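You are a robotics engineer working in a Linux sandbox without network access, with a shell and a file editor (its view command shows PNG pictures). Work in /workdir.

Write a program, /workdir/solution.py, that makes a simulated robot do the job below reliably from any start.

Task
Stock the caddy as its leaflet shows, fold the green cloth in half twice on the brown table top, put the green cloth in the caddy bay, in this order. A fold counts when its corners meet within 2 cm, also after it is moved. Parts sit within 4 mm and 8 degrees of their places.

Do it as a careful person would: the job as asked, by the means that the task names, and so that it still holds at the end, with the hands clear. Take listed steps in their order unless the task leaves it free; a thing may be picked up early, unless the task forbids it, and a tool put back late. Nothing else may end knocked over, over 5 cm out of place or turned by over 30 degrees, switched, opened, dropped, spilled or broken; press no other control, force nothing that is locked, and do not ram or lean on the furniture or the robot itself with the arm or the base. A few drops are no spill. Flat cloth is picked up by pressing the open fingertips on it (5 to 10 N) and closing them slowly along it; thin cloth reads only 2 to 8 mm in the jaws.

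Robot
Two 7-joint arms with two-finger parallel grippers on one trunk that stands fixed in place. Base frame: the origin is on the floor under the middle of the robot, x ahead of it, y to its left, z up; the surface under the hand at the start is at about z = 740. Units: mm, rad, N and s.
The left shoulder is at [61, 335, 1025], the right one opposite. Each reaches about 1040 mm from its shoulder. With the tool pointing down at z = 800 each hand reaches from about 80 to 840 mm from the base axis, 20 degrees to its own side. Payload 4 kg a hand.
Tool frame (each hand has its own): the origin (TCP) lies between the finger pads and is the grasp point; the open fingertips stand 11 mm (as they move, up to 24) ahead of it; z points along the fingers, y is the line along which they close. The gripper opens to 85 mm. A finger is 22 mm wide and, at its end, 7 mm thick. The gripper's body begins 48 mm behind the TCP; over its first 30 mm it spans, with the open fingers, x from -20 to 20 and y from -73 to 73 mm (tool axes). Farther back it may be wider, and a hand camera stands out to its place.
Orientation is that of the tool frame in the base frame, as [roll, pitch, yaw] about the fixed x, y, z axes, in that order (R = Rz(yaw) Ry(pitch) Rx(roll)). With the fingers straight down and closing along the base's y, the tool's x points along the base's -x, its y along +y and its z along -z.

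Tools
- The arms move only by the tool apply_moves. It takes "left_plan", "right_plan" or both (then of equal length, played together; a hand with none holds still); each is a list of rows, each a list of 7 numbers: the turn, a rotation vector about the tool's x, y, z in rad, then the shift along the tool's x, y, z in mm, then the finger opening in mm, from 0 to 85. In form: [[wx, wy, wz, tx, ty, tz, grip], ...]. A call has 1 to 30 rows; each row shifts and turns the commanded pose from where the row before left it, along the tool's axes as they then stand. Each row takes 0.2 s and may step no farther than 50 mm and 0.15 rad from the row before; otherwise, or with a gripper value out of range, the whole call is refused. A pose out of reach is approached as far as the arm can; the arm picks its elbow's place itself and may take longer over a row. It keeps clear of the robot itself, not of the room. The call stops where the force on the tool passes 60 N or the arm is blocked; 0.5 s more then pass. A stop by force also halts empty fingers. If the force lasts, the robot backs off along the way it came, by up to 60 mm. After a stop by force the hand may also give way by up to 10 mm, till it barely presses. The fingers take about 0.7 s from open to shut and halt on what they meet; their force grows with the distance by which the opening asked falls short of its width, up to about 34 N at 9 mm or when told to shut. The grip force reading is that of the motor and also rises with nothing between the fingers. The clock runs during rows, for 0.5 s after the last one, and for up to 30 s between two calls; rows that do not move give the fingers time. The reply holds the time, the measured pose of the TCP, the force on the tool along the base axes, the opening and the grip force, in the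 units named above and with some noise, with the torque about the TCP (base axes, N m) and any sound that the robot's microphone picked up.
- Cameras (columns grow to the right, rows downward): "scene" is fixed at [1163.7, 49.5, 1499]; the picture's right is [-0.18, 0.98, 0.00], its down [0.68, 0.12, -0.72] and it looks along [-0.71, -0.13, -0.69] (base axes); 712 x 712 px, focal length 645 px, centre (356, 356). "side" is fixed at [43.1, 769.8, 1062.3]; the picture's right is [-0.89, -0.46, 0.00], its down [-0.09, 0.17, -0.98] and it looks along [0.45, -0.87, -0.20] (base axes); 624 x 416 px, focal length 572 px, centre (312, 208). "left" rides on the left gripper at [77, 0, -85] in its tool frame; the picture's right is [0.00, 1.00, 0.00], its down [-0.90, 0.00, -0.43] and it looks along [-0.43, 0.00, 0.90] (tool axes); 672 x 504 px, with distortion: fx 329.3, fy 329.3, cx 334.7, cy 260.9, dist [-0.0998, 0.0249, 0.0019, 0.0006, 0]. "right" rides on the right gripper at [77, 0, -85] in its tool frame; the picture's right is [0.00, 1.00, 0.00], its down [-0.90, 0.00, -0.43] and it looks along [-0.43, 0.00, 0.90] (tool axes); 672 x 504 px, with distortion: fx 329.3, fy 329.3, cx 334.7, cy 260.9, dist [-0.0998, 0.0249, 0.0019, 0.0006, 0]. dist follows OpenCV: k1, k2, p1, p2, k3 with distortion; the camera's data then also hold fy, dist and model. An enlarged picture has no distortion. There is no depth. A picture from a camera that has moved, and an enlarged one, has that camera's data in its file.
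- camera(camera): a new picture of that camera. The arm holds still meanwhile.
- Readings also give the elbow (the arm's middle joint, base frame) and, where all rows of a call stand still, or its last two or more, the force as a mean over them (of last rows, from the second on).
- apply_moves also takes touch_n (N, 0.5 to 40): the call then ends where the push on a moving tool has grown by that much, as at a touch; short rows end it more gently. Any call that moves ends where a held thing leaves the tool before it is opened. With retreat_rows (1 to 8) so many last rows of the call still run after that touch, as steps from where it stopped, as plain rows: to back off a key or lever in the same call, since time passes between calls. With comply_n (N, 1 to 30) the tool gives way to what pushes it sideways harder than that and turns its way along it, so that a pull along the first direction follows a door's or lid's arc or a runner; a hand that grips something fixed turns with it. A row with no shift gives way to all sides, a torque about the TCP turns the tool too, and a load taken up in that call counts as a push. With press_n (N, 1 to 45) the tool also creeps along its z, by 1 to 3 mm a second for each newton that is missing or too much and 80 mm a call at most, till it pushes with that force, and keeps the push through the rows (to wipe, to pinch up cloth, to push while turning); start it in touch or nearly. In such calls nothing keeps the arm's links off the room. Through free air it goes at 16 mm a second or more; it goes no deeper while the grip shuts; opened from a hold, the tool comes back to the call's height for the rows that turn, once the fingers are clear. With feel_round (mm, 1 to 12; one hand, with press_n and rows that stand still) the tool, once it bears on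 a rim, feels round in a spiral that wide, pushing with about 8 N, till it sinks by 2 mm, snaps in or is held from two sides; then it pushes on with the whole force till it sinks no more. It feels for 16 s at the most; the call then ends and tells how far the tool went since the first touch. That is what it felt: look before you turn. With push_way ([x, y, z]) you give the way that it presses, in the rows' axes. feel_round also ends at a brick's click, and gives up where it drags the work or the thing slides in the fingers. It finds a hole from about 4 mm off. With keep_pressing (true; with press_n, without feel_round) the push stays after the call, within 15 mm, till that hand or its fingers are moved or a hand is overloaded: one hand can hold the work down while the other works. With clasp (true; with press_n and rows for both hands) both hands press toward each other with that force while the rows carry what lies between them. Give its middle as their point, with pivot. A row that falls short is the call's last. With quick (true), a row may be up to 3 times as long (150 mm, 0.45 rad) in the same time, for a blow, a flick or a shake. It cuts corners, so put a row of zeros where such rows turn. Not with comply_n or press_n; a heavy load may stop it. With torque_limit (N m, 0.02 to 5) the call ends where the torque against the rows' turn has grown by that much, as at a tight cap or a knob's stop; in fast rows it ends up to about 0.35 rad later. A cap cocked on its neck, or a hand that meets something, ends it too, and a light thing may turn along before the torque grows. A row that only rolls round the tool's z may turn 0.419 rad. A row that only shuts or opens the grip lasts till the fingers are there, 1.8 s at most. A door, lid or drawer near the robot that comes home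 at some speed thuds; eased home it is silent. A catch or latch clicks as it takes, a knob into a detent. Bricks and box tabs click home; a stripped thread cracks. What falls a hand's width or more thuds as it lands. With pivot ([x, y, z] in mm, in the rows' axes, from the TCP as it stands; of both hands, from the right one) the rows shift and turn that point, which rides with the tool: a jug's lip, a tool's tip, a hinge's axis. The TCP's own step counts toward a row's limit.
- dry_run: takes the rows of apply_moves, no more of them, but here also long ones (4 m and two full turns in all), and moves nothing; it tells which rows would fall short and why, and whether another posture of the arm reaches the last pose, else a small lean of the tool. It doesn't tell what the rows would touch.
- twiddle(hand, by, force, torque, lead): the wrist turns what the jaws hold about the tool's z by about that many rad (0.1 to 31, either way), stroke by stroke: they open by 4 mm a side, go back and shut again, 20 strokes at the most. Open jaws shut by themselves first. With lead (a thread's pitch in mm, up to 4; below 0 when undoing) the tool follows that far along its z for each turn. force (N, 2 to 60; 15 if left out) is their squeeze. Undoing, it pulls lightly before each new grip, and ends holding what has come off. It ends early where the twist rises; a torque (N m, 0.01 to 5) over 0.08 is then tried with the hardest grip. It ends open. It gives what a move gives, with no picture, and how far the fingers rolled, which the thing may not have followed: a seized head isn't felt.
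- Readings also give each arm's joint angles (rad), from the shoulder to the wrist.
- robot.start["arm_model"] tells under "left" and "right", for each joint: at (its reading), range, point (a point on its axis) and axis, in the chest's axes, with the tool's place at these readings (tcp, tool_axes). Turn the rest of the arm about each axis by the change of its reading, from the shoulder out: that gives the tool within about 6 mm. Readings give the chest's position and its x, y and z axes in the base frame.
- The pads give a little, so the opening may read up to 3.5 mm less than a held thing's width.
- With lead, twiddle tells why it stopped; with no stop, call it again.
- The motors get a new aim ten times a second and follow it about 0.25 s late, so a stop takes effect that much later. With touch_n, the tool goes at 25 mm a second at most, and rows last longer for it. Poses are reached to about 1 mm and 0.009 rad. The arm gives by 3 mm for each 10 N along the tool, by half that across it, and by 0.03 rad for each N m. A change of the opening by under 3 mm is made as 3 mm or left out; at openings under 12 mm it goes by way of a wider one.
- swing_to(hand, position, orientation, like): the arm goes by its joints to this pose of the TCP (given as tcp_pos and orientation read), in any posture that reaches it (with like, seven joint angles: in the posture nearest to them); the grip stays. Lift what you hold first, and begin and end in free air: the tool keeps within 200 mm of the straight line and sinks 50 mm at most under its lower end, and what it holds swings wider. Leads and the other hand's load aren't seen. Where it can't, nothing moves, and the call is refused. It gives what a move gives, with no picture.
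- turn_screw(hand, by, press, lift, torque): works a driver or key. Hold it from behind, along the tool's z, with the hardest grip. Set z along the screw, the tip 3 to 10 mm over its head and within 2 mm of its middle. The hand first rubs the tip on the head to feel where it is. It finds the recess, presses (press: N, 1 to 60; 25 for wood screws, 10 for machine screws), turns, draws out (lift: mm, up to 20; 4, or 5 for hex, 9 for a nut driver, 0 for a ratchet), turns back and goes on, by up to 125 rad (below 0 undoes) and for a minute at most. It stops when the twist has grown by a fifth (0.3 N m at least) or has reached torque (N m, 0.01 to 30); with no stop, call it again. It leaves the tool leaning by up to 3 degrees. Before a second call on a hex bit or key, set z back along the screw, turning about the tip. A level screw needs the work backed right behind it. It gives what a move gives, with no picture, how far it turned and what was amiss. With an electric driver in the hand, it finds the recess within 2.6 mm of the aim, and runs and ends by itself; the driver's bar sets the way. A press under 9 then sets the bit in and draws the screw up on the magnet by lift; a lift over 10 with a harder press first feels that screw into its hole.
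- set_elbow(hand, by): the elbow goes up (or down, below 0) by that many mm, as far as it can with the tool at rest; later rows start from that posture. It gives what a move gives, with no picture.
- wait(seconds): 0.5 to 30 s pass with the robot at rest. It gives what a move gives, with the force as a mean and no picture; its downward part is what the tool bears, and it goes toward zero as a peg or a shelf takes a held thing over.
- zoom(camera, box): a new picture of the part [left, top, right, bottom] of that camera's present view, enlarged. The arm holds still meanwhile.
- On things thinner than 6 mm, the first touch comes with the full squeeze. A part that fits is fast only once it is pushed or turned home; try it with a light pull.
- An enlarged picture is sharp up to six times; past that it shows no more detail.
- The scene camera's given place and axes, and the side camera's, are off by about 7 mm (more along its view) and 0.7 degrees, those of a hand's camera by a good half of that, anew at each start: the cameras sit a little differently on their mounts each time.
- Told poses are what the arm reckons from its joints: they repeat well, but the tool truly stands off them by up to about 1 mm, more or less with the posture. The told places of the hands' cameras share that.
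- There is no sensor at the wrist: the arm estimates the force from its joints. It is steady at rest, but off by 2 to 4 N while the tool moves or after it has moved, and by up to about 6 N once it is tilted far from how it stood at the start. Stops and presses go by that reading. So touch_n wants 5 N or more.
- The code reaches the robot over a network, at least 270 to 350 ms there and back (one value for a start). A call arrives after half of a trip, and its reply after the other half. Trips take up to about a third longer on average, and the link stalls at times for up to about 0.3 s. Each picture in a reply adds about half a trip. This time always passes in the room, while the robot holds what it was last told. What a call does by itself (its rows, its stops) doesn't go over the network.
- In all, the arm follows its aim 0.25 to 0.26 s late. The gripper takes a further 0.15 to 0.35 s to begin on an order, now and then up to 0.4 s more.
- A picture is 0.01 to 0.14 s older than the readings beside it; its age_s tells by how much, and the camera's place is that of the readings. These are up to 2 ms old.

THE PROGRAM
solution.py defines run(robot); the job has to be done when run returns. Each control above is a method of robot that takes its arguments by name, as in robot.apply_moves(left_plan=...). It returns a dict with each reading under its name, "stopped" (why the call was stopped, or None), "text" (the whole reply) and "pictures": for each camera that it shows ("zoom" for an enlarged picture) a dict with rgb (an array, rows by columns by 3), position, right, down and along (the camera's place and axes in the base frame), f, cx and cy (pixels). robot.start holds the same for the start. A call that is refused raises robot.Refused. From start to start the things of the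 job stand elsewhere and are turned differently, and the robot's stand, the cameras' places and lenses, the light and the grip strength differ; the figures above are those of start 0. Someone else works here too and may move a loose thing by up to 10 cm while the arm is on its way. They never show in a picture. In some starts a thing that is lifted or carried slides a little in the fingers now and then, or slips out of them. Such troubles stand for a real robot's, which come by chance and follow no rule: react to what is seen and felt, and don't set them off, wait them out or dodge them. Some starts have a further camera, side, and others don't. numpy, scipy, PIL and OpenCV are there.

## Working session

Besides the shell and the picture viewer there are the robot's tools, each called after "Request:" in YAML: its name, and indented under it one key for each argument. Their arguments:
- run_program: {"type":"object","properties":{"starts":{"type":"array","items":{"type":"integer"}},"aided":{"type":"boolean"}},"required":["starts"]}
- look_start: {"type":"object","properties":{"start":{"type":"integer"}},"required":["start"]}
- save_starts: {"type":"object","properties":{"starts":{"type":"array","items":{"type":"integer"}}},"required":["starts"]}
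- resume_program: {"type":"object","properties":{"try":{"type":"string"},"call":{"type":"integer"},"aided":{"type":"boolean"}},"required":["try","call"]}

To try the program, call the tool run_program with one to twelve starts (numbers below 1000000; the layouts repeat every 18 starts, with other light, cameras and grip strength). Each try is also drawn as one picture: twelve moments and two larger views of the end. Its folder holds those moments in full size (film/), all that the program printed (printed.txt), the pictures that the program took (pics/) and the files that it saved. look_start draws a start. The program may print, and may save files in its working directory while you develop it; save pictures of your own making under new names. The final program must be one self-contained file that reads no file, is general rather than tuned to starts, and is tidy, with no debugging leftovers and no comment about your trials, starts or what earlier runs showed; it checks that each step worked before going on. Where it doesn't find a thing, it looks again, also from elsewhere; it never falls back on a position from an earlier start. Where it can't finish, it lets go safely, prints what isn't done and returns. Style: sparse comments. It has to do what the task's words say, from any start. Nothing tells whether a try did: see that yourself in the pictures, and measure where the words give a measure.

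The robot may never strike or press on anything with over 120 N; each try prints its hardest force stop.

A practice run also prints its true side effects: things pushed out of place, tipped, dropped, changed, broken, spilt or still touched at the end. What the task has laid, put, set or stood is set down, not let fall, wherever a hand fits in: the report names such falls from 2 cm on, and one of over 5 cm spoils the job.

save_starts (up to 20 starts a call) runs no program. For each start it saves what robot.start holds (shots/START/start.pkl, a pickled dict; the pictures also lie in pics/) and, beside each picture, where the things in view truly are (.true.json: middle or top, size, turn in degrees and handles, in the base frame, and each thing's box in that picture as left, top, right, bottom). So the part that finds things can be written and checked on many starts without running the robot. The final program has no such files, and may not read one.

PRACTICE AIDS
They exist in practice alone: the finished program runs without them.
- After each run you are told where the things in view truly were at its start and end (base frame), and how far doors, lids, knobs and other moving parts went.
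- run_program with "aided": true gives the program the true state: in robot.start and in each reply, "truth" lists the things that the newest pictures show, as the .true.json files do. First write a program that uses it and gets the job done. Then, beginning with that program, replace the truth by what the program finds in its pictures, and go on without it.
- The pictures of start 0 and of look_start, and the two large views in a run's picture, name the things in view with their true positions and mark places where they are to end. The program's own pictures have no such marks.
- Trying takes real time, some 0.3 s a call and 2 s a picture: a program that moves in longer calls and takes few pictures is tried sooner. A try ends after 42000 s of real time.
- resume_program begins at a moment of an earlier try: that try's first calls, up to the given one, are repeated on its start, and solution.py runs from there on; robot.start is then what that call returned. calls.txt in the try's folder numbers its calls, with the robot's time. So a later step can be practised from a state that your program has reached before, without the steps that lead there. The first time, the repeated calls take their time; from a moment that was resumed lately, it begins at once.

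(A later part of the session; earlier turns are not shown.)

```bash
cd /workdir && cat src/d_sheet.py src/e_arm.py
```

```text
# ---------------------------------------------------------------- the cloth

CLOTH = np.array([305.0, 365.0])


def disc(radius):
    return cv2.getStructuringElement(cv2.MORPH_ELLIPSE, (2 * radius + 1,) * 2)


def largest(mask):
    """The mask's largest patch, without holes."""
    contours = cv2.findContours(mask.astype(np.uint8), cv2.RETR_EXTERNAL, cv2.CHAIN_APPROX_NONE)[0]
    patch = np.zeros(mask.shape, np.uint8)
    return cv2.drawContours(patch, [max(contours, key=cv2.contourArea)], -1, 1, -1) if contours else patch


def spot_cloth(views):
    """The middle of the green that the pictures show on the table, or None."""
    cells = grid((280, -600), (1000, 750), 4, TABLE)
    green = sum(v.sample(cells, v.tone('green')) * v.shows(cells) for v in views) > 0.5
    patch = cells[largest(cv2.morphologyEx(green.astype(np.uint8), cv2.MORPH_CLOSE, disc(2))) > 0]
    return patch.mean(0) if len(patch) > 300 else None


class Sheet:
    """The cloth's outline in one picture, laid on the height z: a point for each square millimetre."""

    def __init__(self, view, around, z=TABLE + 1.5):
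        cells = grid(around - 380, around + 380, 1, z)
        shown = view.shows(cells)
        green = (view.sample(cells, view.tone('green')) > 0.5) & shown
        green = largest(cv2.morphologyEx(cv2.morphologyEx(green.astype(np.uint8), cv2.MORPH_CLOSE, disc(5)),
                                         cv2.MORPH_OPEN, disc(2)))
        if green.sum() < 3000:
            raise Failed('the cloth is not in view')
        # A pale stripe may run along the edge; it is less red than the table.
        red, near = view.sample(cells, view.hues[0]), cv2.dilate(green, disc(6)) > 0
        table = np.percentile(red[(cv2.dilate(green, disc(14)) > 0) & ~near & shown], 70)
        pale = (red < table - 0.17) & (view.sample(cells, view.hues[1]) < 0.05) & near & shown
        self.view, self.cells, self.mask = view, cells, largest(pale | (green > 0))
        self.points = cells[self.mask > 0]
        self.centre, self.area = self.points.mean(0), len(self.points)

    def edge(self, origin, way):
        """Where the line from the origin along `way` leaves the cloth."""
        offsets = self.points - origin
        along = (offsets @ way)[abs(offsets @ np.cross(Z, way)) < 8]
        if len(along) < 200:
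            raise Failed('the cloth lies oddly')
        return origin + way * (np.sort(along)[-48:].mean() + 1.5)

    def unmoved(self, view, near):
        """Whether a later picture shows the outline still in its place round that point."""
        close = (np.linalg.norm((self.cells - near)[..., :2], axis=-1) < 170) & view.shows(self.cells)
        green = view.sample(self.cells, view.tone('green'))
        inner, outer = (change(self.mask, disc(8)) != change(self.mask, disc(20)) for change in (cv2.erode, cv2.dilate))
        note('  unmoved', (inner & close).sum(), green[inner & close].mean(), green[outer & close].mean())  #dev
        return green[inner & close].sum() > 0.8 * (inner & close).sum() > 400 and green[outer & close].mean() < 0.1

    def turn(self):
        """The direction of the sides that run most nearly away from the robot."""
        return wrap(np.radians(cv2.minAreaRect(self.points[:, :2].astype(np.float32))[2]), np.pi / 2)

    def corners(self, turn):
        """Near right, far right, far left and near left; NaN for one that is hidden."""
        found = []
        for way in (heading(turn + np.pi / 4 * k) for k in (-3, -1, 1, 3)):
            corner = self.points[np.argpartition(self.points @ way, -100)[-100:]].mean(0) + 6 * way
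            found.append(corner if self.view.shows(corner + 9 * ring(8)).all() else np.full(3, np.nan))
        return np.array(found)


def sound_corners(corners):
    """The flat cloth's corners, with one that is hidden or rucked up rebuilt from the rest. None if they don't fit."""
    sides = abs(np.linalg.norm(corners - np.roll(corners, -1, 0), axis=1) - np.tile(CLOTH, 2))
    if np.all(sides < 9):
        return corners
    for k in range(4):
        if sides[(k + 1) % 4] < 9 and sides[(k + 2) % 4] < 9:
            corners = corners.copy()
            corners[k] = corners[k - 1] + corners[k - 3] - corners[k - 2]
            return corners
    return None


def calibrate_on_cloth(sheets, mount):
    """Sets the camera's `mount` so that its pictures of the flat cloth agree. Gives the corners, or None."""
    turn = sheets[0].turn()
    rays = [s.view.local(s.corners(turn)) for s in sheets]

    def lifted(x):
        seen = np.array([s.view.lift(r, TABLE + 1.5, x) for s, r in zip(sheets, rays)])
        return seen, np.nansum(seen, 0) / np.where(np.isfinite(seen).any(0), np.isfinite(seen).sum(0), np.nan)

    def misses(x):
        seen, corners = lifted(x)
        sides = np.linalg.norm(corners - np.roll(corners, -1, 0), axis=1) - np.tile(CLOTH, 2)
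        return np.nan_to_num(np.r_[(seen - corners)[..., :2].ravel(), sides, x / MOUNT_SPREAD * 0.7])

    x = least_squares(misses, mount, loss='soft_l1', x_scale=MOUNT_SPREAD).x
    fit = least_squares(misses, x, loss='cauchy', x_scale=MOUNT_SPREAD)
    seen, corners = lifted(fit.x)
    if (np.linalg.norm(seen - corners, axis=-1) < 3).sum() < 8:
        return None
    mount[:] = fit.x
    return sound_corners(corners)


# ---------------------------------------------------------------- the arms

DOWN = np.diag([-1.0, 1.0, -1.0])
LEVEL = np.zeros(3)
CRUISE = 895.0


def attitude(yaw, lean=LEVEL):
    """Tool axes: fingers down, turned by yaw, then tipped so that the hand's body leans along `lean` (rad)."""
    return rotation(np.cross(Z, lean)) @ rotation(yaw * Z) @ DOWN


def yaw_and_lean(axes):
    flat = at(-axes[:, 2], 0)
    lean = flat / max(np.linalg.norm(flat), 1e-9) * np.arctan2(np.linalg.norm(flat), -axes[2, 2])
    return angle_of((rotation(-np.cross(Z, lean)) @ axes @ DOWN)[:, 0]), lean


class Arm:
    """One arm. A pose is [x, y, z, yaw, lean (3), grip]; waypoints are dicts that change some of it."""
    WRIST, REACH = 310.0, 716.0

    def __init__(self, rig, name):
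        self.rig, self.name = rig, name
        self.model = rig.robot.start['arm_model'][name]
        self.chest = np.array(rig.reading['chest position'], float)
        self.shoulder = self.joints(self.model['at'])[2][1] + self.chest
        self.home = np.array([380, np.sign(self.shoulder[1]) * 480, 1020])
        self.mount, self.grip = np.zeros(6), 85.0

    def read(self, key):
        return np.array(self.rig.reading[f'{self.name}_{key}'], float)

    @property
    def position(self):
        return self.read('tcp_pos')

    @property
    def axes(self):
        return Rotation.from_euler('xyz', self.read('orientation')).as_matrix()

    @property
    def width(self):
        return float(self.read('grip_width'))

    def to_wrist(self, position, lean=LEVEL):
        return position - self.WRIST * attitude(0, lean)[:, 2] - self.shoulder

    def roll(self, position, yaw, lean=LEVEL):
        """The yaw counted from the arm's own plane. The last joint cannot pass 0."""
        return (yaw - angle_of(self.to_wrist(position, lean))) % (2 * np.pi)

    def reaches(self, position, yaw, lean=LEVEL):
        return (np.linalg.norm(self.to_wrist(position, lean)) < self.REACH
                and 0.5 < self.roll(position, yaw, lean) < 2 * np.pi - 0.5)

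    def pulled_in(self, position, lean=LEVEL):
        """The nearest place at this height that is well within reach."""
        wrist = self.to_wrist(position, lean)
        room = np.sqrt((self.REACH - 10) ** 2 - wrist[2] ** 2)
        return position - unit(at(wrist, 0)) * max(0, np.hypot(*wrist[:2]) - room)

    def pose(self):
        yaw, lean = yaw_and_lean(self.axes)
        return self.changed(np.r_[self.position, yaw, lean, self.grip], {})

    def changed(self, pose, waypoint):
        yaw, lean, grip = waypoint.get('yaw', pose[3]), waypoint.get('lean', pose[4:7]), waypoint.get('grip', pose[7])
        position = np.array(waypoint.get('to', pose[:3]), float) + waypoint.get('by', 0)
        if 'tip' in waypoint:
            position = waypoint['tip'] - attitude(yaw, lean)[:, 2] * tip_reach(grip)
        position[2] = waypoint.get('z', position[2])
        return np.r_[position, angle_of(self.to_wrist(position, lean)) + self.roll(position, yaw, lean), lean, grip]

    def go(self, *waypoints, **options):
        return self.rig.go({self: waypoints}, **options)

    def joints(self, angles):
        """Tool place and axes, and the joints' points and axes, from the chest."""
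        turn, shift, points, axes = np.eye(3), np.zeros(3), [], []
        for point, axis, change in zip(self.model['point'], self.model['axis'], np.subtract(angles, self.model['at'])):
            point, axis = np.array(point), unit(np.array(axis))
            points.append(turn @ point + shift)
            axes.append(turn @ axis)
            step = rotation(axis * change)
            shift, turn = turn @ (point - step @ point) + shift, turn @ step
        return (turn @ self.model['tcp'] + shift, turn @ np.array(self.model['tool_axes']).T,
                np.array(points), np.array(axes))

    def swing(self, position):
        """Goes there with the elbow straight up, the posture that `roll` and `reaches` reckon with."""
        goal = attitude(np.pi + np.sign(self.read('joint angles')[6]) * np.pi / 2)
        angles = np.array([np.sign(self.model['axis'][0][2]) * angle_of(self.to_wrist(position)), 0.7, 0, 1.4, 0, 1, 0])
        for _ in range(80):
            tcp, tool, points, axes = self.joints(angles)
            miss = np.r_[(position - self.chest - tcp) / 300, Rotation.from_matrix(goal @ tool.T).as_rotvec()]
            jacobian = np.r_[np.cross(axes, tcp - points).T / 300, axes.T] * [1, 1, 0, 1, 1, 1, 1]
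            step = jacobian.T @ np.linalg.solve(jacobian @ jacobian.T + 1e-3 * np.eye(6), miss)
            angles += step / max(1, abs(step).max() / 0.4)
        self.rig.call('swing_to', hand=self.name, position=position.tolist(), like=wrap(angles).tolist(),
                      orientation=Rotation.from_matrix(goal).as_euler('xyz').tolist())

    def look(self):
        picture = self.rig.robot.camera(camera=self.name)['pictures'][self.name]
        keep(self, picture)  #dev
        return View(picture, self.mount, self.width)

    def vantage(self, target, yaw, height):
        """Where the TCP goes for the camera to see the target from that high, clear of the fingers."""
        return self.pulled_in(at(target, TABLE + height - 85) + heading(yaw) * (77 - 0.2 * height))

    def fly(self, position, yaw, lean=LEVEL, **more):
        """Goes there over everything that stands on the table."""
        here, height = self.pose(), max(position[2], CRUISE)
        self.go(dict(to=self.pulled_in(at(here, max(here[2], CRUISE)), here[4:7])),
                dict(to=self.pulled_in(at(position, height), lean), yaw=yaw, lean=lean, **more), dict(to=position))

    def look_at(self, target, yaw, height):
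        position = self.vantage(target, yaw, height)
        roll = self.roll(position, yaw)
        self.fly(position, yaw + np.clip(roll, 0.55, 2 * np.pi - 0.55) - roll)
        return self.look()

    def park(self):
        self.fly(self.home, np.pi, grip=85)


class Rig:
    def __init__(self, robot):
        self.robot, self.reading = robot, robot.start
        self.left, self.right = Arm(self, 'left'), Arm(self, 'right')

    def fixed_views(self):
        """New pictures of the cameras that stand in the room."""
        return [View(self.robot.camera(camera=name)['pictures'][name])
                for name in self.robot.start['pictures'] if name not in HANDS]

    def call(self, control, **arguments):
        try:
            self.reading = getattr(self.robot, control)(**arguments)
        except self.robot.Refused as refusal:
            raise Failed(f'{control} was refused: {refusal}') from None
        if self.reading['stopped']: note('STOP', self.reading['stopped'])  #dev
        return self.reading['stopped']

    def play(self, plans, **options):
        for arm, rows in plans.items():
            arm.grip = rows[-1][6]
        return self.call('apply_moves', **{f'{arm.name}_plan': np.array(rows, float).tolist()
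                                           for arm, rows in plans.items()}, **options)

    def go(self, paths, step=45, turn=0.14, rest=0, **options):
        """Moves the arms together through their waypoints. With touch_n, tells whether a touch ended it."""
        poses = {arm: [arm.pose()] for arm in paths}
        for waypoints in zip(*paths.values()):
            legs = {arm: (poses[arm][-1], arm.changed(poses[arm][-1], w)) for arm, w in zip(paths, waypoints)}
            count = int(max(max(np.linalg.norm((b - a)[:3]) / step, np.linalg.norm((b - a)[3:7]) / turn)
                            for a, b in legs.values())) + 1
            for arm, (a, b) in legs.items():
                poses[arm] += [np.r_[p[:7], b[7]] for p in np.linspace(a, b, count + 1)[1:]]
        rows = {}
        for arm, path in poses.items():
            path += path[-1:] * rest
            frames = [attitude(p[3], p[4:7]) for p in path]
            rows[arm] = [[*Rotation.from_matrix(f.T @ g).as_rotvec(), *f.T @ (q - p)[:3], q[7]]
                         for p, q, f, g in zip(path, path[1:], frames, frames[1:])]
        for first in range(0, len(path) - 1, 30):
            stopped = self.play({arm: rows[arm][first:first + 30] for arm in rows}, **options)
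            if stopped and 'touch_n' in options:
                return True
            if stopped:
                raise Mishap(f'a move was stopped: {stopped}')
            for arm, path in poses.items():
                goal = path[min(first + 30, len(path) - 1)]
                turned = Rotation.from_matrix(arm.axes.T @ attitude(goal[3], goal[4:7])).magnitude()
                if np.linalg.norm(arm.position - goal[:3]) > 15 or turned > 0.1:
                    note('SHORT', goal, self.reading['text'])  #dev
                    raise Mishap(f'the {arm.name} hand fell short of a pose')
        return False
```

```bash
cd /workdir && cat src/f_stock.py src/g_fold.py
```

```text
# ---------------------------------------------------------------- stocking

def hand_points(grip):
    """Points on the outside of the fingers, the gripper and its camera, in the tool frame."""
    tip, half = tip_reach(grip), grip / 2
    points = [(x * wide, y * side, z) for x in (-1, 0, 1) for y in (-1, 1) for wide, side, z in (
        (11, half + 8, tip), (11, half + 11, tip - 18), (12, half + 16, tip - 35), (16, half + 27, tip - 48),
        (20, 63 + grip / 8, -52), (20, 63 + grip / 8, -80), (20, 30, -48))]
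    points += [(*p[:2], z) for p in 45 * ring(12) for z in (-80, -120)]
    points += [(x, y, -72) for x in (45, 65, 95) for y in (-46, -23, 0, 23, 46)]
    return np.array(points, float)


def clearance(points, posts):
    """Least distance of the points from upright cylinders (place, radius, top)."""
    return min([np.maximum(np.hypot(*(points[:, :2] - place[:2]).T) - radius, points[:, 2] - top).min()
                for place, radius, top in posts] + [99.0])


def tilt_of(held):
    """How far the hand leans, away from its camera, when what it holds is upright."""
    return np.arctan2(held[1][0], -held[1][2])


class Stocking:
    """Finds the caddy and the parts and seats them, with the right hand. `held` is (foot, axis) in the tool frame."""

    def __init__(self, rig):
        self.rig, self.arm, self.parts = rig, rig.right, leaflet_parts()
        self.caddy = None

    def views_round(self, place):
        turns = (-1, 0, 1) if self.arm.pose()[3] < np.pi else (1, 0, -1)
        return [self.arm.look_at(place - 35 * k * Y, np.pi + k * np.pi / 2, 400) for k in turns]

    def survey(self):
        """Finds the caddy and the parts beside it, and sets the hand camera's mount by the caddy."""
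        arm = self.arm
        views = [View(picture, arm.mount if name == arm.name else None, 85 if name in HANDS else None)
                 for name, picture in self.rig.robot.start['pictures'].items()]
        older = [view for view in views if view.mount is arm.mount]
        guess = spot_caddy(older) or spot_caddy(views)
        arm.swing(arm.vantage(guess.centre if guess else arm.position, np.pi, 400))
        for attempt in range(4):
            views = self.views_round((guess.centre if guess else at((560, -300 + 150 * attempt), 0)) + 95 * Y)
            guess = spot_caddy(views)
            self.caddy = guess and fit_caddy(guess, views + older, (14, 8, 4, 3), arm.mount)
            if self.caddy:
                self.spot_parts(views)
                return
            arm.mount[:], older = 0, []
            guess = guess or spot_caddy(self.rig.fixed_views())
        raise Failed('the caddy was not found')

    def find_caddy(self):
        for offset in (0, 150 * Y, -150 * Y):
            views = self.views_round(self.caddy.centre + offset)
            guess = spot_caddy(views)
            caddy = guess and fit_caddy(guess, views, (14, 8, 4, 3))
            if caddy:
                self.caddy = caddy
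                for part in self.parts:
                    part.foot = caddy.point(*part.seat) if part.seated else part.foot
                return
        raise Failed('the caddy was not found again')

    def spot_parts(self, views):
        """Notes where the pictures show the parts that are still loose; gives those."""
        poses = {part: spot_part(views, part, self.caddy.floor) for part in self.parts if not part.seated}
        for part, pose in poses.items():
            part.foot, part.axis = pose or (part.foot, part.axis)
            told(self.rig, part, pose and pose[0], f'spot {pose and pose[1]}')  #dev
        return [part for part, pose in poses.items() if pose]

    def find(self, part):
        """Looks for the part where it was last seen, and then over the rest of the table."""
        places = [self.caddy.centre + offset for offset in (150 * Y, 0, 330 * Y, -200 * Y)]
        for place in places if part.foot is None else [part.foot, *places]:
            if part in self.spot_parts(self.views_round(place)):
                return
        raise Failed(f'the {part.name} was not found')

    def posts(self, but):
        """What stands on the table and on the caddy."""
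        posts = [(self.caddy.point(*Caddy.PEG, 0), 8, Caddy.PEG_TOP)]
        for part in self.parts:
            if part is not but and part.foot is not None:
                ends = (part.foot, part.foot + part.axis * part.height)
                top = max(ends[0][2], ends[1][2]) + part.radius * (1 - abs(part.axis[2]))
                posts += [(p, part.radius, top) for p in ends]
        return posts

    def room(self, part, position, yaw, lean, grip):
        """How much room the hand has in this pose."""
        points = position + hand_points(grip) @ attitude(yaw, lean).T
        own = self.caddy.own(points)
        outside = (abs(own[:, :2]) - Caddy.HALF).max(1)
        inside = np.min([own[:, 0] - Caddy.BAY[0], Caddy.BAY[1] - own[:, 0], Caddy.BAY[2] - abs(own[:, 1])], 0)
        return min(clearance(points, self.posts(part)), np.max([outside, inside, own[:, 2] - Caddy.RIM + 16], 0).min())

    def grasp_pose(self, part):
        """The pose with most room round a standing part; the hand leans only as far as the reach asks."""
        opening, options = 2 * part.radius + 18, []
        for yaw in np.arange(0, 2 * np.pi, np.pi / 12):
            for tilt in (0, 0.15, -0.15, 0.3, -0.3, 0.45, -0.45, 0.6, -0.6):
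                lean = tilt * heading(yaw)
                position = part.foot + Z * (part.hold + tip_reach(2 * part.radius) * np.cos(tilt) + 11 * abs(tilt))
                if self.arm.reaches(position + 60 * Z, yaw, lean):
                    room = self.room(part, position, yaw, lean, opening)
                    # The leaflet may stand right behind a far part, leaning back.
                    points = position + hand_points(opening) @ attitude(yaw, lean).T
                    behind = max(part.foot[0] + part.radius + 8, self.caddy.centre[0] + Caddy.HALF[0])
                    room = min(room, (behind + 0.4 * (points[:, 2] - TABLE) - points[:, 0]).min())
                    turn = abs(self.arm.roll(position, yaw, lean) - np.pi)
                    options.append((min(room, 22) - 25 * abs(tilt) - turn, position, yaw, lean))
        if not options:
            raise Failed(f'the {part.name} is out of reach')
        return max(options, key=lambda o: o[0])[1:]

    def seat_yaw(self, part, held):
        """The yaw with most room at the part's seat."""
        options = []
        for yaw in self.caddy.pose[2] + np.arange(0, 2 * np.pi, np.pi / 8):
            lean = tilt_of(held) * heading(yaw)
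            position = self.caddy.point(*part.seat) - attitude(yaw, lean) @ held[0]
            if self.arm.reaches(position + 80 * Z, yaw, lean):
                room = self.room(part, position, yaw, lean, 2 * part.radius + 14)
                inward = -heading(yaw) @ unit(self.caddy.centre - at(position, 0))
                options.append((min(room, 18) + 3 * inward - abs(self.arm.roll(position, yaw, lean) - np.pi), yaw))
        if not options:
            raise Failed(f'the seat of the {part.name} is out of reach')
        return max(options)[1]

    def measure(self, view, part, reaches):
        """Sharpens the place of a standing part; tells whether the picture shows it there."""
        foot, _, agree = fit_part(view, part, lambda x: (part.foot + at(x, 0), Z), np.full(2, 2.0 * reaches[0]), reaches)
        told(self.rig, part, foot, f'measure {agree:.2f} {evidence(view, part, foot, Z):.2f}')  #dev
        part.foot = foot if agree > 0.3 else part.foot
        return agree > 0.3 and evidence(view, part, foot, Z) > 0.3

    def pick(self, part):
        arm, opening = self.arm, 2 * part.radius + 18
        position, yaw, lean = self.grasp_pose(part)
        offset, above = position - part.foot, Z * (part.height - part.hold + 18)
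        arm.fly(arm.pulled_in(at(position, CRUISE), lean), yaw, lean, grip=opening)
        if not self.measure(arm.look(), part, (9, 5, 2.5)):
            raise Mishap(f'the {part.name} is not where it was')
        arm.go(dict(to=part.foot + offset + above))
        if not self.measure(arm.look(), part, (4, 2.5, 1.5)):
            raise Mishap(f'the {part.name} is not where it was')
        if arm.go(dict(to=part.foot + offset + above - 10 * Z), dict(to=part.foot + offset), touch_n=12):
            raise Mishap(f'the hand met something on its way to the {part.name}')
        arm.go(dict(grip=2 * part.radius - 12), rest=2)
        note('grip', part.name, arm.width, arm.read('finger_force'), 'lean', lean, 'yaw', round(yaw, 2))  #dev
        if abs(arm.width - 2 * part.radius + 1) > 5:
            raise Mishap(f'the {part.name} is not in the jaws')
        view = arm.look()
        self.measure(view, part, (3, 2, 1.5))
        part.in_camera = view.local(part.foot), Z @ view.pose()[1]
        return self.in_tool(part.foot, Z)

    def in_tool(self, foot, axis):
        return (foot - self.arm.position) @ self.arm.axes, axis @ self.arm.axes

    def in_hand(self, view, part):
        """How the part now sits in the jaws: as before, unless the picture clearly shows that it slid."""
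        if abs(self.arm.width - 2 * part.radius + 1) > 5:
            raise Mishap(f'the {part.name} slipped')
        (eye, axes), grasp, across = view.pose(), self.arm.position, self.arm.axes[:, 1]
        foot, axis = eye + axes @ part.in_camera[0], axes @ part.in_camera[1]

        def fit(sunk, tipped):
            def placing(x):
                turn = rotation((tipped + x[2]) * across)
                return grasp + turn @ (foot - grasp) - (sunk + x[0]) * Z + x[1] * np.cross(across, Z), turn @ axis
            return fit_part(view, part, placing, np.array([4, 3, 0.05]), (3, 2, 1.5))

        now = fit(0, 0)
        if now[2] < 0.7:
            best = max((fit(sunk, tipped) for sunk in range(0, 21, 4) for tipped in np.arange(-3, 4) * 0.1),
                       key=lambda f: f[2] - np.linalg.norm(f[0] - foot) / 200)
            now = best if best[2] > now[2] + 0.15 else now
        note('  in hand', (now[0] - foot) @ self.arm.axes, 57 * (now[1] - axis), round(now[2], 2), self.arm.width)  #dev
        if now[2] > 0.55 and np.linalg.norm(now[0] - foot) > 2:
            foot, axis = now[:2]
            part.in_camera = view.local(foot), axis @ axes
        told(self.rig, part, foot, 'held')  #dev
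        return self.in_tool(foot, axis)

    def carry(self, part, held, foot, yaw):
        """Takes the held part upright to that place, as low as what stands between allows."""
        arm, lean = self.arm, tilt_of(held) * heading(yaw)
        start = arm.pose()
        end = arm.changed(start, dict(to=foot - attitude(yaw, lean) @ held[0], yaw=yaw, lean=lean))
        points = np.r_[hand_points(2 * part.radius), held[0] + part.radius * ring(12), [held[0]]]
        way = np.concatenate([at(p, end[2]) + points @ attitude(p[3], p[4:7]).T for p in np.linspace(start, end, 40)])
        rise = next((r for r in range(0, 90, 10) if clearance(way + r * Z, self.posts(part)) > 9), 90)
        arm.go(dict(z=end[2] + rise), dict(to=end[:3] + rise * Z, yaw=yaw, lean=lean), dict(to=end[:3]), step=35)

    def line_up(self, part, held):
        """Brings the part over its seat, until a picture shows both as they were thought to be."""
        for _ in range(5):
            above = self.caddy.point(*part.seat[:2], max(part.entry + 12, Caddy.RIM + 12))
            self.carry(part, held, above, self.seat_yaw(part, held))
            view = self.arm.look()
            now, caddy = self.in_hand(view, part), fit_caddy(self.caddy, [view], (5, 3, 2))
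            note('  caddy', caddy and caddy.point(*part.seat) - self.caddy.point(*part.seat))  #dev
            if caddy is None:
                self.find_caddy()
            elif np.linalg.norm(now[0] - held[0]) > 4 or abs(tilt_of(now) - tilt_of(held)) > 0.07:
                held = now
            else:
                self.caddy = caddy
                return now
        raise Mishap(f'the {part.name} could not be lined up with its seat')

    def insert(self, part, held):
        arm, seat = self.arm, self.caddy.point(*part.seat)
        goal, depth = seat - arm.axes @ held[0], part.entry - seat[2]
        arm.go(dict(to=goal + Z * (depth + 5)))
        touched = arm.go(dict(to=goal + Z * (depth + 3)), dict(to=goal), touch_n=8, step=4)
        note('  down', touched, arm.position - goal, arm.read('contact_force'))  #dev
        if touched and arm.position[2] - goal[2] > 5:
            self.rig.play({arm: [[0] * 6 + [arm.grip]] * 3}, press_n=10, feel_round=3, push_way=(-Z @ arm.axes).tolist())
            note('  felt', arm.position - goal)  #dev
        return arm.position[2] - goal[2] < 5

    def release(self, part):
        self.arm.go(dict(grip=2 * part.radius + 12))
        self.arm.go(dict(by=Z * (part.height - part.hold + 25)))

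    def sits(self, view, part):
        seat = self.caddy.point(*part.seat)
        foot, _, agree = fit_part(view, part, lambda x: (seat + x, Z), np.full(3, 4.0), (3, 2, 1.5))
        told(self.rig, part, foot, f'sits {agree:.2f} {foot - seat}')  #dev
        return agree > 0.4 and dist(foot, seat) < 4 and abs(foot[2] - seat[2]) < 6

    def stock(self, part):
        for attempt in range(5):
            try:
                if attempt or part.foot is None:
                    self.find(part)
                held = self.pick(part)
                for _ in range(3):
                    held = self.line_up(part, held)
                    if self.insert(part, held):
                        break
                self.release(part)
                part.foot = self.caddy.point(*part.seat)
                part.seated = self.sits(self.arm.look(), part)
                if part.seated:
                    return
            except Mishap as mishap:
                note('MISHAP', mishap)  #dev
                self.arm.look(); self.rig.fixed_views()  #dev
                self.arm.go(dict(grip=min(85, 2 * part.radius + 18)))
        raise Failed(f'the {part.name} could not be seated')


# ---------------------------------------------------------------- folding

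class Folding:
    """Folds the cloth beside the caddy. `away` and `left` are the caddy's axes, as the robot faces them."""

    def __init__(self, rig, caddy):
        self.rig, self.caddy = rig, caddy
        self.turn = wrap(caddy.pose[2], np.pi)
        self.away, self.left = heading(self.turn), heading(self.turn + np.pi / 2)

    def point(self, away, left, z):
        """A point counted from the middle of the bay."""
        return at(self.caddy.bay + away * self.away + left * self.left, z)

    def pinch(self, arms, opening, force=7, still=None):
        """Presses the open fingertips on the cloth and closes them along it; the finger toward `still` stays put."""
        self.rig.play({arm: [[0] * 6 + [opening]] * 3 for arm in arms}, press_n=force)
        widths = [*np.linspace(opening, 12, int((opening - 12) / 6) + 2), 0]
        plans = {}
        for arm in arms:
            side = 0 if still is None else arm.axes[:, 1] @ still
            plans[arm] = [[0, 0, 0, 0, side * (a - b) / 2, tip_reach(a) - tip_reach(b) - 0.01, b]
                          for a, b in zip(widths, widths[1:])] + [[0] * 7] * 3
        self.rig.play(plans, press_n=force)
        for a in arms: note('pinch', a.name, a.position, 'F', a.read('contact_force'), 'w', a.width, a.read('finger_force'))  #dev

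    def survey(self, place):
        """Pictures of the flat cloth from three sides set the left camera's mount. Gives a Sheet and the corners."""
        arm = self.rig.left
        for _ in range(4):
            view = arm.look_at(place, np.pi, 470)
            seen = spot_cloth([view])
            seen = spot_cloth(self.rig.fixed_views()) if seen is None else seen
            if seen is None or dist(seen, place) > 45:
                place = place + 120 * Y if seen is None else seen
                continue
            sheet = Sheet(view, seen)
            views = [arm.look_at(sheet.centre, sheet.turn() + k * np.pi / 2, 470) for k in (1, 3)]
            corners = calibrate_on_cloth([sheet] + [Sheet(v, seen) for v in views], arm.mount)
            note('cloth', corners is not None and (corners - true_corners(self.rig))[:, :2].ravel(), arm.mount * [1, 1, 1, 57, 57, 57])  #dev
            if corners is not None:
                return Sheet(view, seen), corners
        raise Failed('the cloth was not found lying flat')

    def plan_first_fold(self, grips, front):
        """Where the crease is laid, and how far the right hand must lean out: within reach, and in line with the bay."""
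        left, right = self.rig.left, self.rig.right
        across, half = unit(grips[left] - grips[right]), dist(*grips.values()) / 2
        options = []
        for out in np.arange(0, 0.61, 0.1):
            if not right.reaches(at(grips[right], 800), angle_of(-across), -out * across):
                continue
            for away in range(-20, -260, -10):
                for side in range(340, 450, 20):
                    crease = self.point(away, side, 0)
                    start, lean = at(crease + 215 * self.away, 925), -0.25 * self.away
                    if (crease[0] - half * abs(self.left[0]) > front
                            and right.reaches(start - half * self.left, self.turn - np.pi / 2, lean - out * self.left)
                            and left.reaches(start + half * self.left, self.turn - np.pi / 2, lean)
                            and left.reaches(self.point(away + 90, side - 170, 830), np.pi)
                            and right.reaches(self.point(away + 80, side, 800), np.pi)):
                        options.append((-abs(away + 85) - 600 * out - abs(side - 360), out, crease))
        if not options:
            raise Failed('there is no room within reach to fold the cloth')
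        return max(options, key=lambda o: o[0])[1:]

    def first_fold(self, sheet, corners):
        """Both hands pinch the middle line, lift it till the halves hang together and lay them down toward the robot."""
        rig, left, right = self.rig, self.rig.left, self.rig.right
        ends = {left: corners[2:].mean(0), right: corners[:2].mean(0)}
        across, sides = unit(ends[left] - ends[right]), {left: 1, right: -1}
        grips = {arm: sheet.edge(corners.mean(0), s * across) - 32 * s * across for arm, s in sides.items()}
        if VARIANT['old']: grips = {arm: ends[arm] - 35 * s * across for arm, s in sides.items()}  #dev
        front = min(corners[:, 0].min(), self.caddy.centre[0] - Caddy.HALF[0]) + 15
        out, crease = self.plan_first_fold(grips, front)
        outs, half = {left: 0, right: -out}, dist(*grips.values()) / 2
        note('plan', out, (crease - self.caddy.bay) @ rotation(self.turn * Z), crease, front)  #dev
        for arm in sides:
            lean = outs[arm] * across
            arm.fly(arm.pulled_in(at(grips[arm], 860) + 100 * lean, lean), angle_of(-across), lean, grip=45)
        if not all(sheet.unmoved(arm.look(), grips[arm]) for arm in sides):
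            raise Mishap('the cloth is not where it was')
        rig.go({arm: [dict(tip=at(grips[arm], z + 11 * abs(outs[arm]))) for z in (770, 745)] for arm in sides})
        self.pinch(sides, 45)
        rig.go({arm: [dict(by=35 * Z)] for arm in sides}, step=25)

        def lay(away, z):
            return {arm: dict(tip=at(crease + away * self.away + s * (half - 11 * abs(outs[arm])) * self.left, z),
                              yaw=self.turn - np.pi / 2, lean=outs[arm] * self.left - 0.25 * self.away)
                    for arm, s in sides.items()}

        path = [lay(*p) for p in ((215, 900), (215, 890), (170, 868), (135, 852), (66, 793), (0, 744))]
        rig.go({arm: [poses[arm] for poses in path] for arm in sides}, step=20)
        rig.go({arm: [dict(grip=25)] for arm in sides})
        rig.go({arm: [dict(by=35 * Z - 12 * self.away), dict(by=60 * Z)] for arm in sides}, step=35)
        gaps(rig, 'fold1')  #dev
        right.park()
        return crease + 76 * self.away

    def measure(self, arm, place, height):
        """The folded cloth's outline and corners, from above."""
        for _ in range(3):
            sheet = Sheet(arm.look_at(place, self.turn + np.pi, height), place, TABLE + 4)
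            corners = sheet.corners(self.turn)
            if np.isfinite(corners).all():
                return sheet, corners
            place, height = sheet.centre, height + 40
        raise Mishap('the cloth is partly hidden')

    def second_fold(self, place):
        """The left hand takes both layers at the strip's right end and turns them over onto the left end."""
        arm = self.rig.left
        arm.go(dict(grip=85))
        sheet, corners = self.measure(arm, place, 320)
        note('strip', sheet.area, (corners - true_corners(self.rig)[[0, 0, 2, 2]])[:, :2].ravel())  #dev
        across, opening = unit(corners[2] - corners[1]), 62
        inward = np.cross(Z, across)
        middle, flap = (corners[1] + corners[2]) / 2 + 62 * inward, dist(corners[1], corners[2]) / 2 - 49.5
        start = middle - (flap + opening / 2) * across
        arm.fly(at(start, 830), angle_of(inward), grip=opening)
        arm.go(dict(tip=at(start, 748), lean=-0.04 * across))
        self.pinch([arm], opening, 10, across)
        arc = ((-0.9, 27, -0.05), (-0.55, 82, 0), (-0.15, 118, 0), (0.15, 118, 0.24), (0.6, 75, 0.48), (0.92, 27, 0.6),
               (1, 14, 0.6))
        arm.go(*[dict(tip=at(middle + s * flap * across, 743 + z), lean=tilt * across) for s, z, tilt in arc], step=20)
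        arm.go(dict(grip=20))
        arm.go(dict(by=35 * across + 15 * Z), dict(by=10 * across + 100 * Z), step=15)
        gaps(self.rig, 'fold2')  #dev
        return middle + 14 * inward + 91 * across
```

```bash
cd /workdir && cat dev/shim.py dev/x2.py dev/build.sh dev/data.py dev/lg.py dev/pm2.py; cat dev/x1.py
```

```text
# ---- dev shim
import builtins, time, pickle
np.set_printoptions(precision=1, suppress=True, linewidth=200)
LOG = open('log.txt', 'w'); T0 = time.time(); KEPT = []; _TR = {}
def note(*a): builtins.print(*a, file=LOG, flush=True)
def TRUTH(rig):
    for t in rig.reading.get('truth') or []: _TR[t['name']] = t
    return _TR
def keep(arm, picture):
    KEPT.append(dict(hand=arm.name, pic={k: v for k, v in picture.items() if k != 'rgb'}, mount=arm.mount.copy(), width=arm.width,
                     pos=arm.position, axes=arm.axes, time=arm.rig.reading['time_s'], truth={k: v for k, v in TRUTH(arm.rig).items() if 'mailer' not in k}))
    pickle.dump(KEPT, open('kept.pkl', 'wb'))
def told(rig, part, foot, tag):
    t = TRUTH(rig).get(part.name)
    if t: note('  ', tag, part.name[:6], 'pic', len(KEPT) - 1, 'err', None if foot is None else foot + Z * part.height / 2 - t['centre'], 'tilt', t.get('tilt'), 't', rig.reading['time_s'])
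LAY={0: [440, 133, 1047], 1: [513, 178, 1006], 2: [452, 84, 1089], 3: [518, 167, 1016], 4: [451, 91, 1085], 5: [507, 197, 997], 6: [376, 18, 991], 7: [498, 218, 982], 8: [450, 91, 1073], 9: [456, 56, 983], 10: [453, 77, 1071], 11: [376, -6, 1084], 12: [534, 100, 1018], 13: [375, 29, 1032], 14: [512, 181, 1012], 15: [432, 159, 1090], 16: [453, 82, 1039], 17: [376, 10, 1022]}
def layout(robot):
    p=np.array(robot.start['left_tcp_pos']); return min(LAY,key=lambda k:np.linalg.norm(p-LAY[k]))
def true_corners(rig): return np.array(TRUTH(rig)['green cloth']['own_corners'])
def gaps(rig, tag):
    if 'green cloth' not in TRUTH(rig): return note(tag, 't', rig.reading['time_s'])
    C = true_corners(rig); t = TRUTH(rig)['green cloth']
    note(tag, C.astype(int).tolist(), np.array([np.linalg.norm(C[i]-C[j]) for i, j in [(0,1),(3,2),(0,3),(1,2),(0,2),(1,3)]]).round().astype(int), t['top_z'], t['lies_open'], 't', rig.reading['time_s'], 'wall', round(time.time()-T0))
def peek(rig, P, half=170, cam='scene'):
    pic = rig.robot.start['pictures'].get(cam)
    if pic is None: return
    v = View(pic); u = v.project(P); k = half * v.focal[0] / v.local(P)[2]; H, W = pic['rgb'].shape[:2]
    box = [int(max(0, u[0]-k)), int(max(0, u[1]-k)), int(min(W, u[0]+k)), int(min(H, u[1]+k))]
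    if box[2] - box[0] > 20 and box[3] - box[1] > 20: rig.robot.zoom(camera=cam, box=box)
VARIANT = {}
CAD = {0:(570,-308),1:(617,-214),2:(559,-338),3:(586,-272),4:(513,-364),5:(610,-221),6:(521,-358),7:(538,-224),8:(556,-333),9:(604,-321),10:(553,-318),11:(550,-361),12:(587,-319),13:(600,-366),14:(668,-265),15:(571,-253),16:(568,-298),17:(545,-367)}
# A side: (inner finger's inset, opening, still finger?, force, distance from C); open side: (side, inset, opening, still?, force, from corner)
A = dict(a1=(80,70,0,8,76), a2=(80,70,0,8,45), a3=(38,55,1,7,40), a4=(55,72,1,10,76), a5=(25,42,1,10,76), a6=(95,85,0,14,76))
O = dict(o1=('D',82,70,0,10,62), o2=('C',82,70,0,10,70), o3=('C',55,72,1,10,70), o4=('D',55,72,1,10,62))
VAR = {1:('a1','o2'),14:('a2','o3'),13:('a3','o1'),5:('a4','o2'),7:('a5','o3'),2:('a6','o4'),3:('a1','o1'),9:('a2','o4'),12:('a3','o2'),4:('a4','o1'),15:('a5','o4'),17:('a6','o3')}

def grasp(job, G, inward, opening, still, force, yaw):
    R = job.rig.right; c = G - opening / 2 * inward; out = 0
    while not R.reaches(at(c, 830), yaw, out * heading(yaw) * -np.sign(heading(yaw) @ (c - R.shoulder))) and out < .6: out += .1
    lean = out * heading(yaw) * -np.sign(heading(yaw) @ (c - R.shoulder)); note('out', out)
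    R.fly(at(c, 830), yaw, lean, grip=opening)
    R.go(dict(tip=at(c, 756 + 11 * out), lean=lean - (0.08 * inward if still else 0)))
    job.pinch([R], opening, force, inward if still else None)
    return R.position + R.axes[:, 2] * 24

def run(robot):
    rig = Rig(robot); L, R = rig.left, rig.right; T = TRUTH(rig)
    k = min(CAD, key=lambda k: dist(CAD[k], T['blue caddy']['centre'])); va, vo = VAR[k]; VARIANT['old'] = k % 2; note('VAR', k, va, vo)
    try:
        place = spot_cloth([View(p, None, 85 if n in HANDS else None) for n, p in robot.start['pictures'].items()])
        L.swing(L.home)
        job = Stocking(rig); job.survey()
        t = TRUTH(rig)['blue caddy']; note('caddy', job.caddy.pose[:2] - t['centre'][:2], np.degrees(wrap(job.caddy.pose[2])) - t['yaw'] - 90, R.mount * [1, 1, 1, 57, 57, 57])
        for p in job.parts: job.stock(p)
        note('stocked t', rig.reading['time_s'], 'wall', round(time.time() - T0))
        R.park()
        job = Folding(rig, job.caddy); n, u = job.away, job.left
        place = job.second_fold(job.first_fold(*job.survey(place)))
        L.park(); R.go(dict(grip=85))
        sheet, C = job.measure(R, place, 300); note('pile', sheet.area, C[:, :2].ravel())
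        inset, g, still, F, off = A[va]
        line = sheet.centre + n * ((C[2] - sheet.centre) @ n - off)
        G = sheet.edge(line, -u) + inset * u
        P = grasp(job, G, u, g, still, F, job.turn + np.pi); gaps(rig, 'Apinch'); R.look()
        R.go(dict(tip=at(P - 15 * u, 765), lean=-.2 * u), dict(tip=at(P - 50 * u, 795), lean=-.4 * u), dict(tip=at(P - 80 * u, 798)), step=20); gaps(rig, 'Aup')
        peek(rig, at(P, 760))
        R.go(dict(tip=at(P - 110 * u, 772), lean=-.3 * u), dict(tip=at(P - 130 * u, 754), lean=-.2 * u), step=15)
        R.go(dict(grip=25)); R.go(dict(by=45 * Z - 8 * u), step=35); gaps(rig, 'Adone')
        R.go(dict(grip=85))
        sheet, C = job.measure(R, place - 110 * u, 300)
        side, inset, g, still, F, off = O[vo]
        a = sheet.turn(); n2, u2 = heading(a), heading(a + np.pi / 2)
        out, lat, depth = (u2, n2, 182) if side == 'D' else (n2, u2, 152)
        G = sheet.edge(sheet.centre + lat * ((C[2] - sheet.centre) @ lat - off), out) - inset * out
        yaw = a + (np.pi if side == 'D' else 1.5 * np.pi)
        P = grasp(job, G, -out, g, still, F, yaw); gaps(rig, 'Opinch'); R.look()
        Lh = depth - (inset - 10 if still else inset - g / 2); ins = depth - Lh
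        R.go(dict(tip=at(P - 10 * out, 790)), step=15); gaps(rig, 'Oup')
        d = -u if side == 'C' else n * np.sign(job.caddy.axes[0, 0])
        yaw += wrap(angle_of(d) - angle_of(out))
        end = job.caddy.bay + d * (depth / 2 - ins + 8) + np.cross(Z, d) * (np.cross(Z, out) @ (P - sheet.centre))
        R.go(dict(tip=at(P - 80 * out, 780 + Lh)), step=25); gaps(rig, 'Ohang'); peek(rig, at(P - 80 * out, 840)); peek(rig, at(P - 80 * out, 840), 170, 'side')
        t1 = .25 if side == 'C' or d[0] < 0 else 0.05
        S = lambda s, z, t: dict(tip=at(end - s * d, z), lean=t * d, yaw=yaw)
        R.go(S(Lh + 15, 780 + Lh, 0), step=25)
        R.go(S(Lh + 10, 746 + Lh * .95, 0), S(Lh * .88, 746 + .73 * Lh, t1 * .5), step=15); peek(rig, at(job.caddy.bay, 790))
        R.go(S(.43 * Lh, 750 + .34 * Lh, t1), S(0, 758, t1), step=15); gaps(rig, 'Olaid')
        R.go(dict(grip=25)); R.go(dict(by=45 * Z + 8 * d), step=35); gaps(rig, 'bay')
        R.go(dict(grip=85)); R.look_at(job.caddy.bay, job.turn + np.pi, 300)
    except Exception as e:
        import traceback; note('ERR', repr(e), traceback.format_exc()); rig.fixed_views()
#!/bin/bash
# build.sh exp.py : dev build
cd /workdir; cat src/[a-y]_*.py dev/shim.py "$@" > solution.py; python3 -m pyflakes solution.py 2>/dev/null | head; python3 -c "compile(open('solution.py').read(),'s','exec')"
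import json,glob,pickle,numpy as np,cv2,sys,os
np.set_printoptions(precision=2,suppress=True,linewidth=200)
sys.path.insert(0,'/workdir/dev')
from mont import mont,save
def src(*names):
    g={}
    for f in sorted(glob.glob('/workdir/src/[a-y]_*.py')):
        if not names or os.path.basename(f)[0] in names: exec(compile(open(f).read(),f,'exec'),g)
    return g
def truth(i):
    T={}
    for f in sorted(glob.glob(f'/workdir/shots/{i}/pics/*.true.json')):
        for t in json.load(open(f))['things']: T[t['name']]=t
    return T
def start(i): return pickle.load(open(f'/workdir/shots/{i}/start.pkl','rb'))
def load(f):
    j=json.load(open(f[:-4]+'.json')); p={k:(np.array(v) if isinstance(v,list) else v) for k,v in j.items()}
    p['rgb']=cv2.imread(f)[...,::-1].copy(); return p
def kept(run):
    K=pickle.load(open(f'/workdir/runs/{run}/kept.pkl','rb'))
    F=[f for f in sorted(glob.glob(f'/workdir/runs/{run}/pics/*.png')) if '/000_' not in f and (f.endswith('left.png') or f.endswith('right.png'))]
    for k,f in zip(K,F): k['pic']['rgb']=cv2.imread(f)[...,::-1].copy(); k['file']=f
    return K[:len(F)]
import sys,glob,re,ast,numpy as np
# compact log view: corner 0 absolute, the others relative to it when close; max gap
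tags=sys.argv[2].split(',') if len(sys.argv)>2 else None
for r in sorted(glob.glob(f'runs/{sys.argv[1]}*'),key=lambda s:int(s.split('start')[1])):
    if len(sys.argv)>3 and r.split('start')[1] not in sys.argv[3].split(','): continue
    L=open(r+'/log.txt').read().splitlines()
    print('==',r.split('start')[1],*[l[4:] for l in L if l.startswith('VAR')],'w:',*[l.split(' w ')[1].split()[0] for l in L if l.startswith('pinch ')])
    for l in L:
        m=re.match(r'(\w+) (\[\[.*\]\]) \[(.*?)\] (\S+) (\S+)',l)
        if m and (not tags or m[1] in tags):
            C=np.array(ast.literal_eval(m[2])); G=list(map(int,m[3].split()))
            if m[1]=='fold1': print('  fold1',*(C[1]-C[0])[:2],'/',*(C[2]-C[3])[:2]); continue
            z=C[:,2].min(); C[:,2]-=z; C[:,:2]-=np.median(C[:,:2],0).astype(int)
            print('  ',m[1],' '.join(','.join(map(str,c if c[2]>6 else c[:2])) for c in C),'| max',max(G))
        elif l.startswith(('STOP','  off','ERR')): print('  ',l[:70])
import sys,glob,os
sys.path.insert(0,os.path.dirname(__file__))
from mont import *
# pm2.py runprefix scale idx,idx,... [starts]: one row per run
idx=[int(x) for x in sys.argv[3].split(',')]
runs=sorted(glob.glob(f'runs/{sys.argv[1]}*'))
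if len(sys.argv)>4: runs=[r for r in runs if r.split('start')[1] in sys.argv[4].split(',')]
I=[];L=[]
for run in runs:
    F=[f for f in sorted(glob.glob(run+'/pics/*.png')) if '/000_' not in f]
    for i in idx:
        if -len(F)<=i<len(F):
            im=cv2.imread(F[i])[...,::-1]; im=cv2.resize(im,None,fx=504/im.shape[0],fy=504/im.shape[0],interpolation=cv2.INTER_AREA)[:,:672]
            if im.shape[1]>560: k=(im.shape[1]-560)//2; im=im[:,k:k+560]
            I.append(im); L.append(run.split('start')[1]+':'+os.path.basename(F[i])[:5])
        else: I.append(np.zeros((10,10,3),np.uint8)); L.append('')
save('dev/a.png',mont(I,len(idx),float(sys.argv[2]),L))
def pinch(rig, arms, opening, force=7, fixed=None, step=6, tilt=0):
    rig.play({a: [[0] * 6 + [opening]] * 3 for a in arms}, press_n=force)
    widths = [*np.linspace(opening, 12, int((opening - 12) / step) + 2), 0]
    plans = {}
    for arm in arms:
        side = 0 if fixed is None else arm.axes[:, 1] @ fixed
        plans[arm] = [[0, 0, 0, 0, side * (a - b) / 2, tip_reach(a) - tip_reach(b) - 0.01, b] for a, b in zip(widths, widths[1:])] + [[0] * 7] * 3
    rig.play(plans, press_n=force)
    for a in arms: note('pinch', a.name, 't', rig.reading['time_s'], a.position, 'F', a.read('contact_force'), 'w', a.width, a.read('finger_force'))

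def fold1(rig):
    L, R = rig.left, rig.right
    C = true_corners(rig); g0 = 45
    Mr, Ml = (C[0] + C[1]) / 2, (C[3] + C[2]) / 2; u = unit(Ml - Mr); a = angle_of(u) - np.pi / 2
    P = {L: Ml - 35 * u, R: Mr + 35 * u}; yaw = {L: 1.5 * np.pi, R: 0.5 * np.pi}
    rig.go({h: [dict(to=at(P[h], 900), yaw=yaw[h] + a, lean=LEVEL, grip=g0), dict(z=766)] for h in P})
    pinch(rig, [L, R], g0)
    M = at(C.mean(0), 0); w = dist(P[L], P[R]) / 2; e = M - 55 * X
    rig.go({h: [dict(z=764 + 160)] for h in P}, step=25)
    W = [(215, 150, 0), (170, 128, 0), (135, 112, 0), (66, 52, .12), (0, 3, .25)]
    for part in (W[:3], W[3:]):
        rig.go({h: [dict(to=at(e + x * X + s * w * Y, 764 + z), yaw=yaw[h], lean=-t * X) for x, z, t in part] for h, s in ((L, 1), (R, -1))}, step=20)
        if len(part) == 3: peek(rig, at(e + 135 * X, 790), 230, 'side')
    rig.go({h: [dict(grip=25)] for h in P})
    rig.go({h: [dict(by=-12 * X + 35 * Z), dict(by=100 * Z, lean=LEVEL)] for h in P}, step=35)
    gaps(rig, 'fold1')

# inset, outer gap, lean at pinch, force, step, end lean
VAR = {0: (45, 20, -.04, 7, 6, .6), 4: (45, 20, -.10, 7, 6, .6), 8: (45, 20, -.10, 14, 4, .6), 12: (45, 14, -.04, 14, 4, .6),
       2: (55, 20, -.10, 7, 6, .6), 6: (55, 14, -.04, 14, 4, .6), 9: (55, -8, 0, 8, 5, .6), 11: (45, -8, 0, 8, 5, .6),
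       14: (50, 5, -.02, 10, 5, .6), 16: (40, 5, -.02, 10, 5, .6), 1: (45, 20, -.18, 10, 5, .6), 3: (45, 14, -.07, 10, 5, .6)}

def run(robot):
    rig = Rig(robot); L, R = rig.left, rig.right; TRUTH(rig)
    note('VAR', *VAR[layout(robot)])
    caddy = spot_caddy([View(robot.start['pictures']['right'], grip=85)])
    cloth = true_corners(rig).mean(0)
    L.swing(L.vantage(cloth, 1.5 * np.pi, 400), 1.5 * np.pi); L.look()
    first = 1.5 * np.pi if R.read('joint angles')[6] > 0 else 0.5 * np.pi
    for yaw in (np.pi, 0.5 * np.pi):
        L.go(dict(to=L.vantage(cloth, yaw, 400), yaw=yaw)); L.look()
    L.go(dict(to=[380, 480, 1020], yaw=1.5 * np.pi))
    views = []
    for yaw in (first, np.pi, 2 * np.pi - first):
        p = R.vantage(caddy.centre + Y * (60 if yaw > 4 else 90 if yaw > 2 else 130), yaw, 400)
        R.go(dict(to=p, yaw=yaw)) if views else R.swing(p, yaw)
        views.append(R.look())
    note('q', R.read('joint angles'), L.read('joint angles'), 't', rig.reading['time_s'])
    caddy = fit_caddy(caddy, views, (14, 8, 4, 3), R.mount)
    t = TRUTH(rig)['blue caddy']; note('caddy', caddy.pose[:2] - t['centre'][:2], np.degrees(wrap(caddy.pose[2])) - t['yaw'] - 90, R.mount * [1, 1, 1, 57, 57, 57])
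    parts = leaflet_parts(); job = Stocking(rig, caddy, parts)
    for p in parts: job.find(p)
    for p in parts:
        try:
            job.put(p, job.pick(p))
        except Failed as e:
            note('ERR', e); R.look(); R.go(dict(grip=70)); R.go(dict(z=900)); R.look()
    caddy = job.caddy
    note('stocked t', rig.reading['time_s'], 'wall', round(time.time() - T0))
    R.go(dict(z=950), dict(to=R.vantage(at(cloth, 0) - 200 * Y, np.pi / 2, 330), yaw=np.pi / 2, lean=LEVEL, grip=85)); R.look()
    fold1(rig)
    C = true_corners(rig); u, n = Y, X; M = at(C.mean(0), 0); M[0] = C[:, 0].max() - 1
    rig.go({R: [dict(to=[450, -330, 980], yaw=np.pi)], L: [dict(to=L.vantage(M - 70 * X, np.pi, 300), yaw=np.pi, grip=85)]}); L.look()
    inset, over, l0, F, step, rt = VAR[layout(robot)]
    g = inset + over; Ln = 182 - inset; G = M - 62 * n - Ln * u
    L.go(dict(to=at(G - g / 2 * u, 860), grip=g)); L.look()
    L.go(dict(tip=at(G - g / 2 * u, 747 + abs(l0) * g / 2), lean=l0 * u))
    pinch(rig, [L], g, F, u, step); gaps(rig, 'pinched'); L.look()
    W = [(-.9, .2 * Ln, -.05), (-.55, .6 * Ln, 0), (-.15, .86 * Ln, 0), (.15, .86 * Ln, rt * .4), (.6, .55 * Ln, rt * .8), (.92, .2 * Ln, rt), (1, 8 + 10 * rt, rt)]
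    L.go(*[dict(tip=at(G + (1 + s) * Ln * u, 743 + z), lean=t * u) for s, z, t in W], step=20); gaps(rig, 'down')
    L.look()
    L.go(dict(grip=20))
    L.go(dict(by=35 * u + 25 * rt * Z), dict(by=10 * u + 100 * Z), step=15); gaps(rig, 'fold2')
    c = M - 76 * n + 91 * u
    L.go(dict(to=L.vantage(c, np.pi, 220), lean=LEVEL, grip=85)); L.look()
    rig.go({L: [dict(to=[400, 520, 1000])], R: [dict(to=at(M - 76 * n, 900), yaw=np.pi, grip=55)]})
    v = R.look(); cells = grid(c - 160, c + 160, 1, 745); m = cv2.morphologyEx(v.sample(cells, v.tone('green')), cv2.MORPH_CLOSE, np.ones((13, 13)))
    Q = cells[m > .5]; mid = np.median(Q[Q[:, 1] < M[1] + 40, 0]); edge = np.percentile(Q[abs(Q[:, 0] - mid) < 15, 1], 0.5)
    inset, g = 38, 55; G = np.array([mid, edge + inset, 0])
    R.go(dict(tip=at(G - g / 2 * Y, 790)), dict(tip=at(G - g / 2 * Y, 751), lean=-0.08 * Y))
    pinch(rig, [R], g, 7, Y); gaps(rig, 'regrasp'); R.look()
    d = caddy.axes[:, 1] * -np.sign(caddy.axes[1, 1]); bay = caddy.bay; yaw = angle_of(d) - np.pi / 2
    S = lambda s, z, t: dict(tip=at(bay + s * d, z), lean=t * d, yaw=yaw)
    R.go(dict(tip=at(G - 15 * Y, 765), lean=.2 * d), S(-190, 790, .5), S(-130, 800, .5), step=20); gaps(rig, 'atwall')
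    peek(rig, at(bay - 150 * d, 760))
    R.go(S(-60, 798, .5), S(0, 785, .4), step=20); gaps(rig, 'over')
    peek(rig, at(bay - 80 * d, 760))
    R.go(S(40, 772, .3), S(66, 762, .2), step=15); gaps(rig, 'laid')
    peek(rig, at(bay, 760))
    R.go(dict(grip=22))
    R.go(dict(by=45 * Z + 8 * d), dict(to=R.vantage(bay, yaw, 260), lean=LEVEL), step=35); gaps(rig, 'bay')
    R.go(dict(grip=85)); R.look()
```

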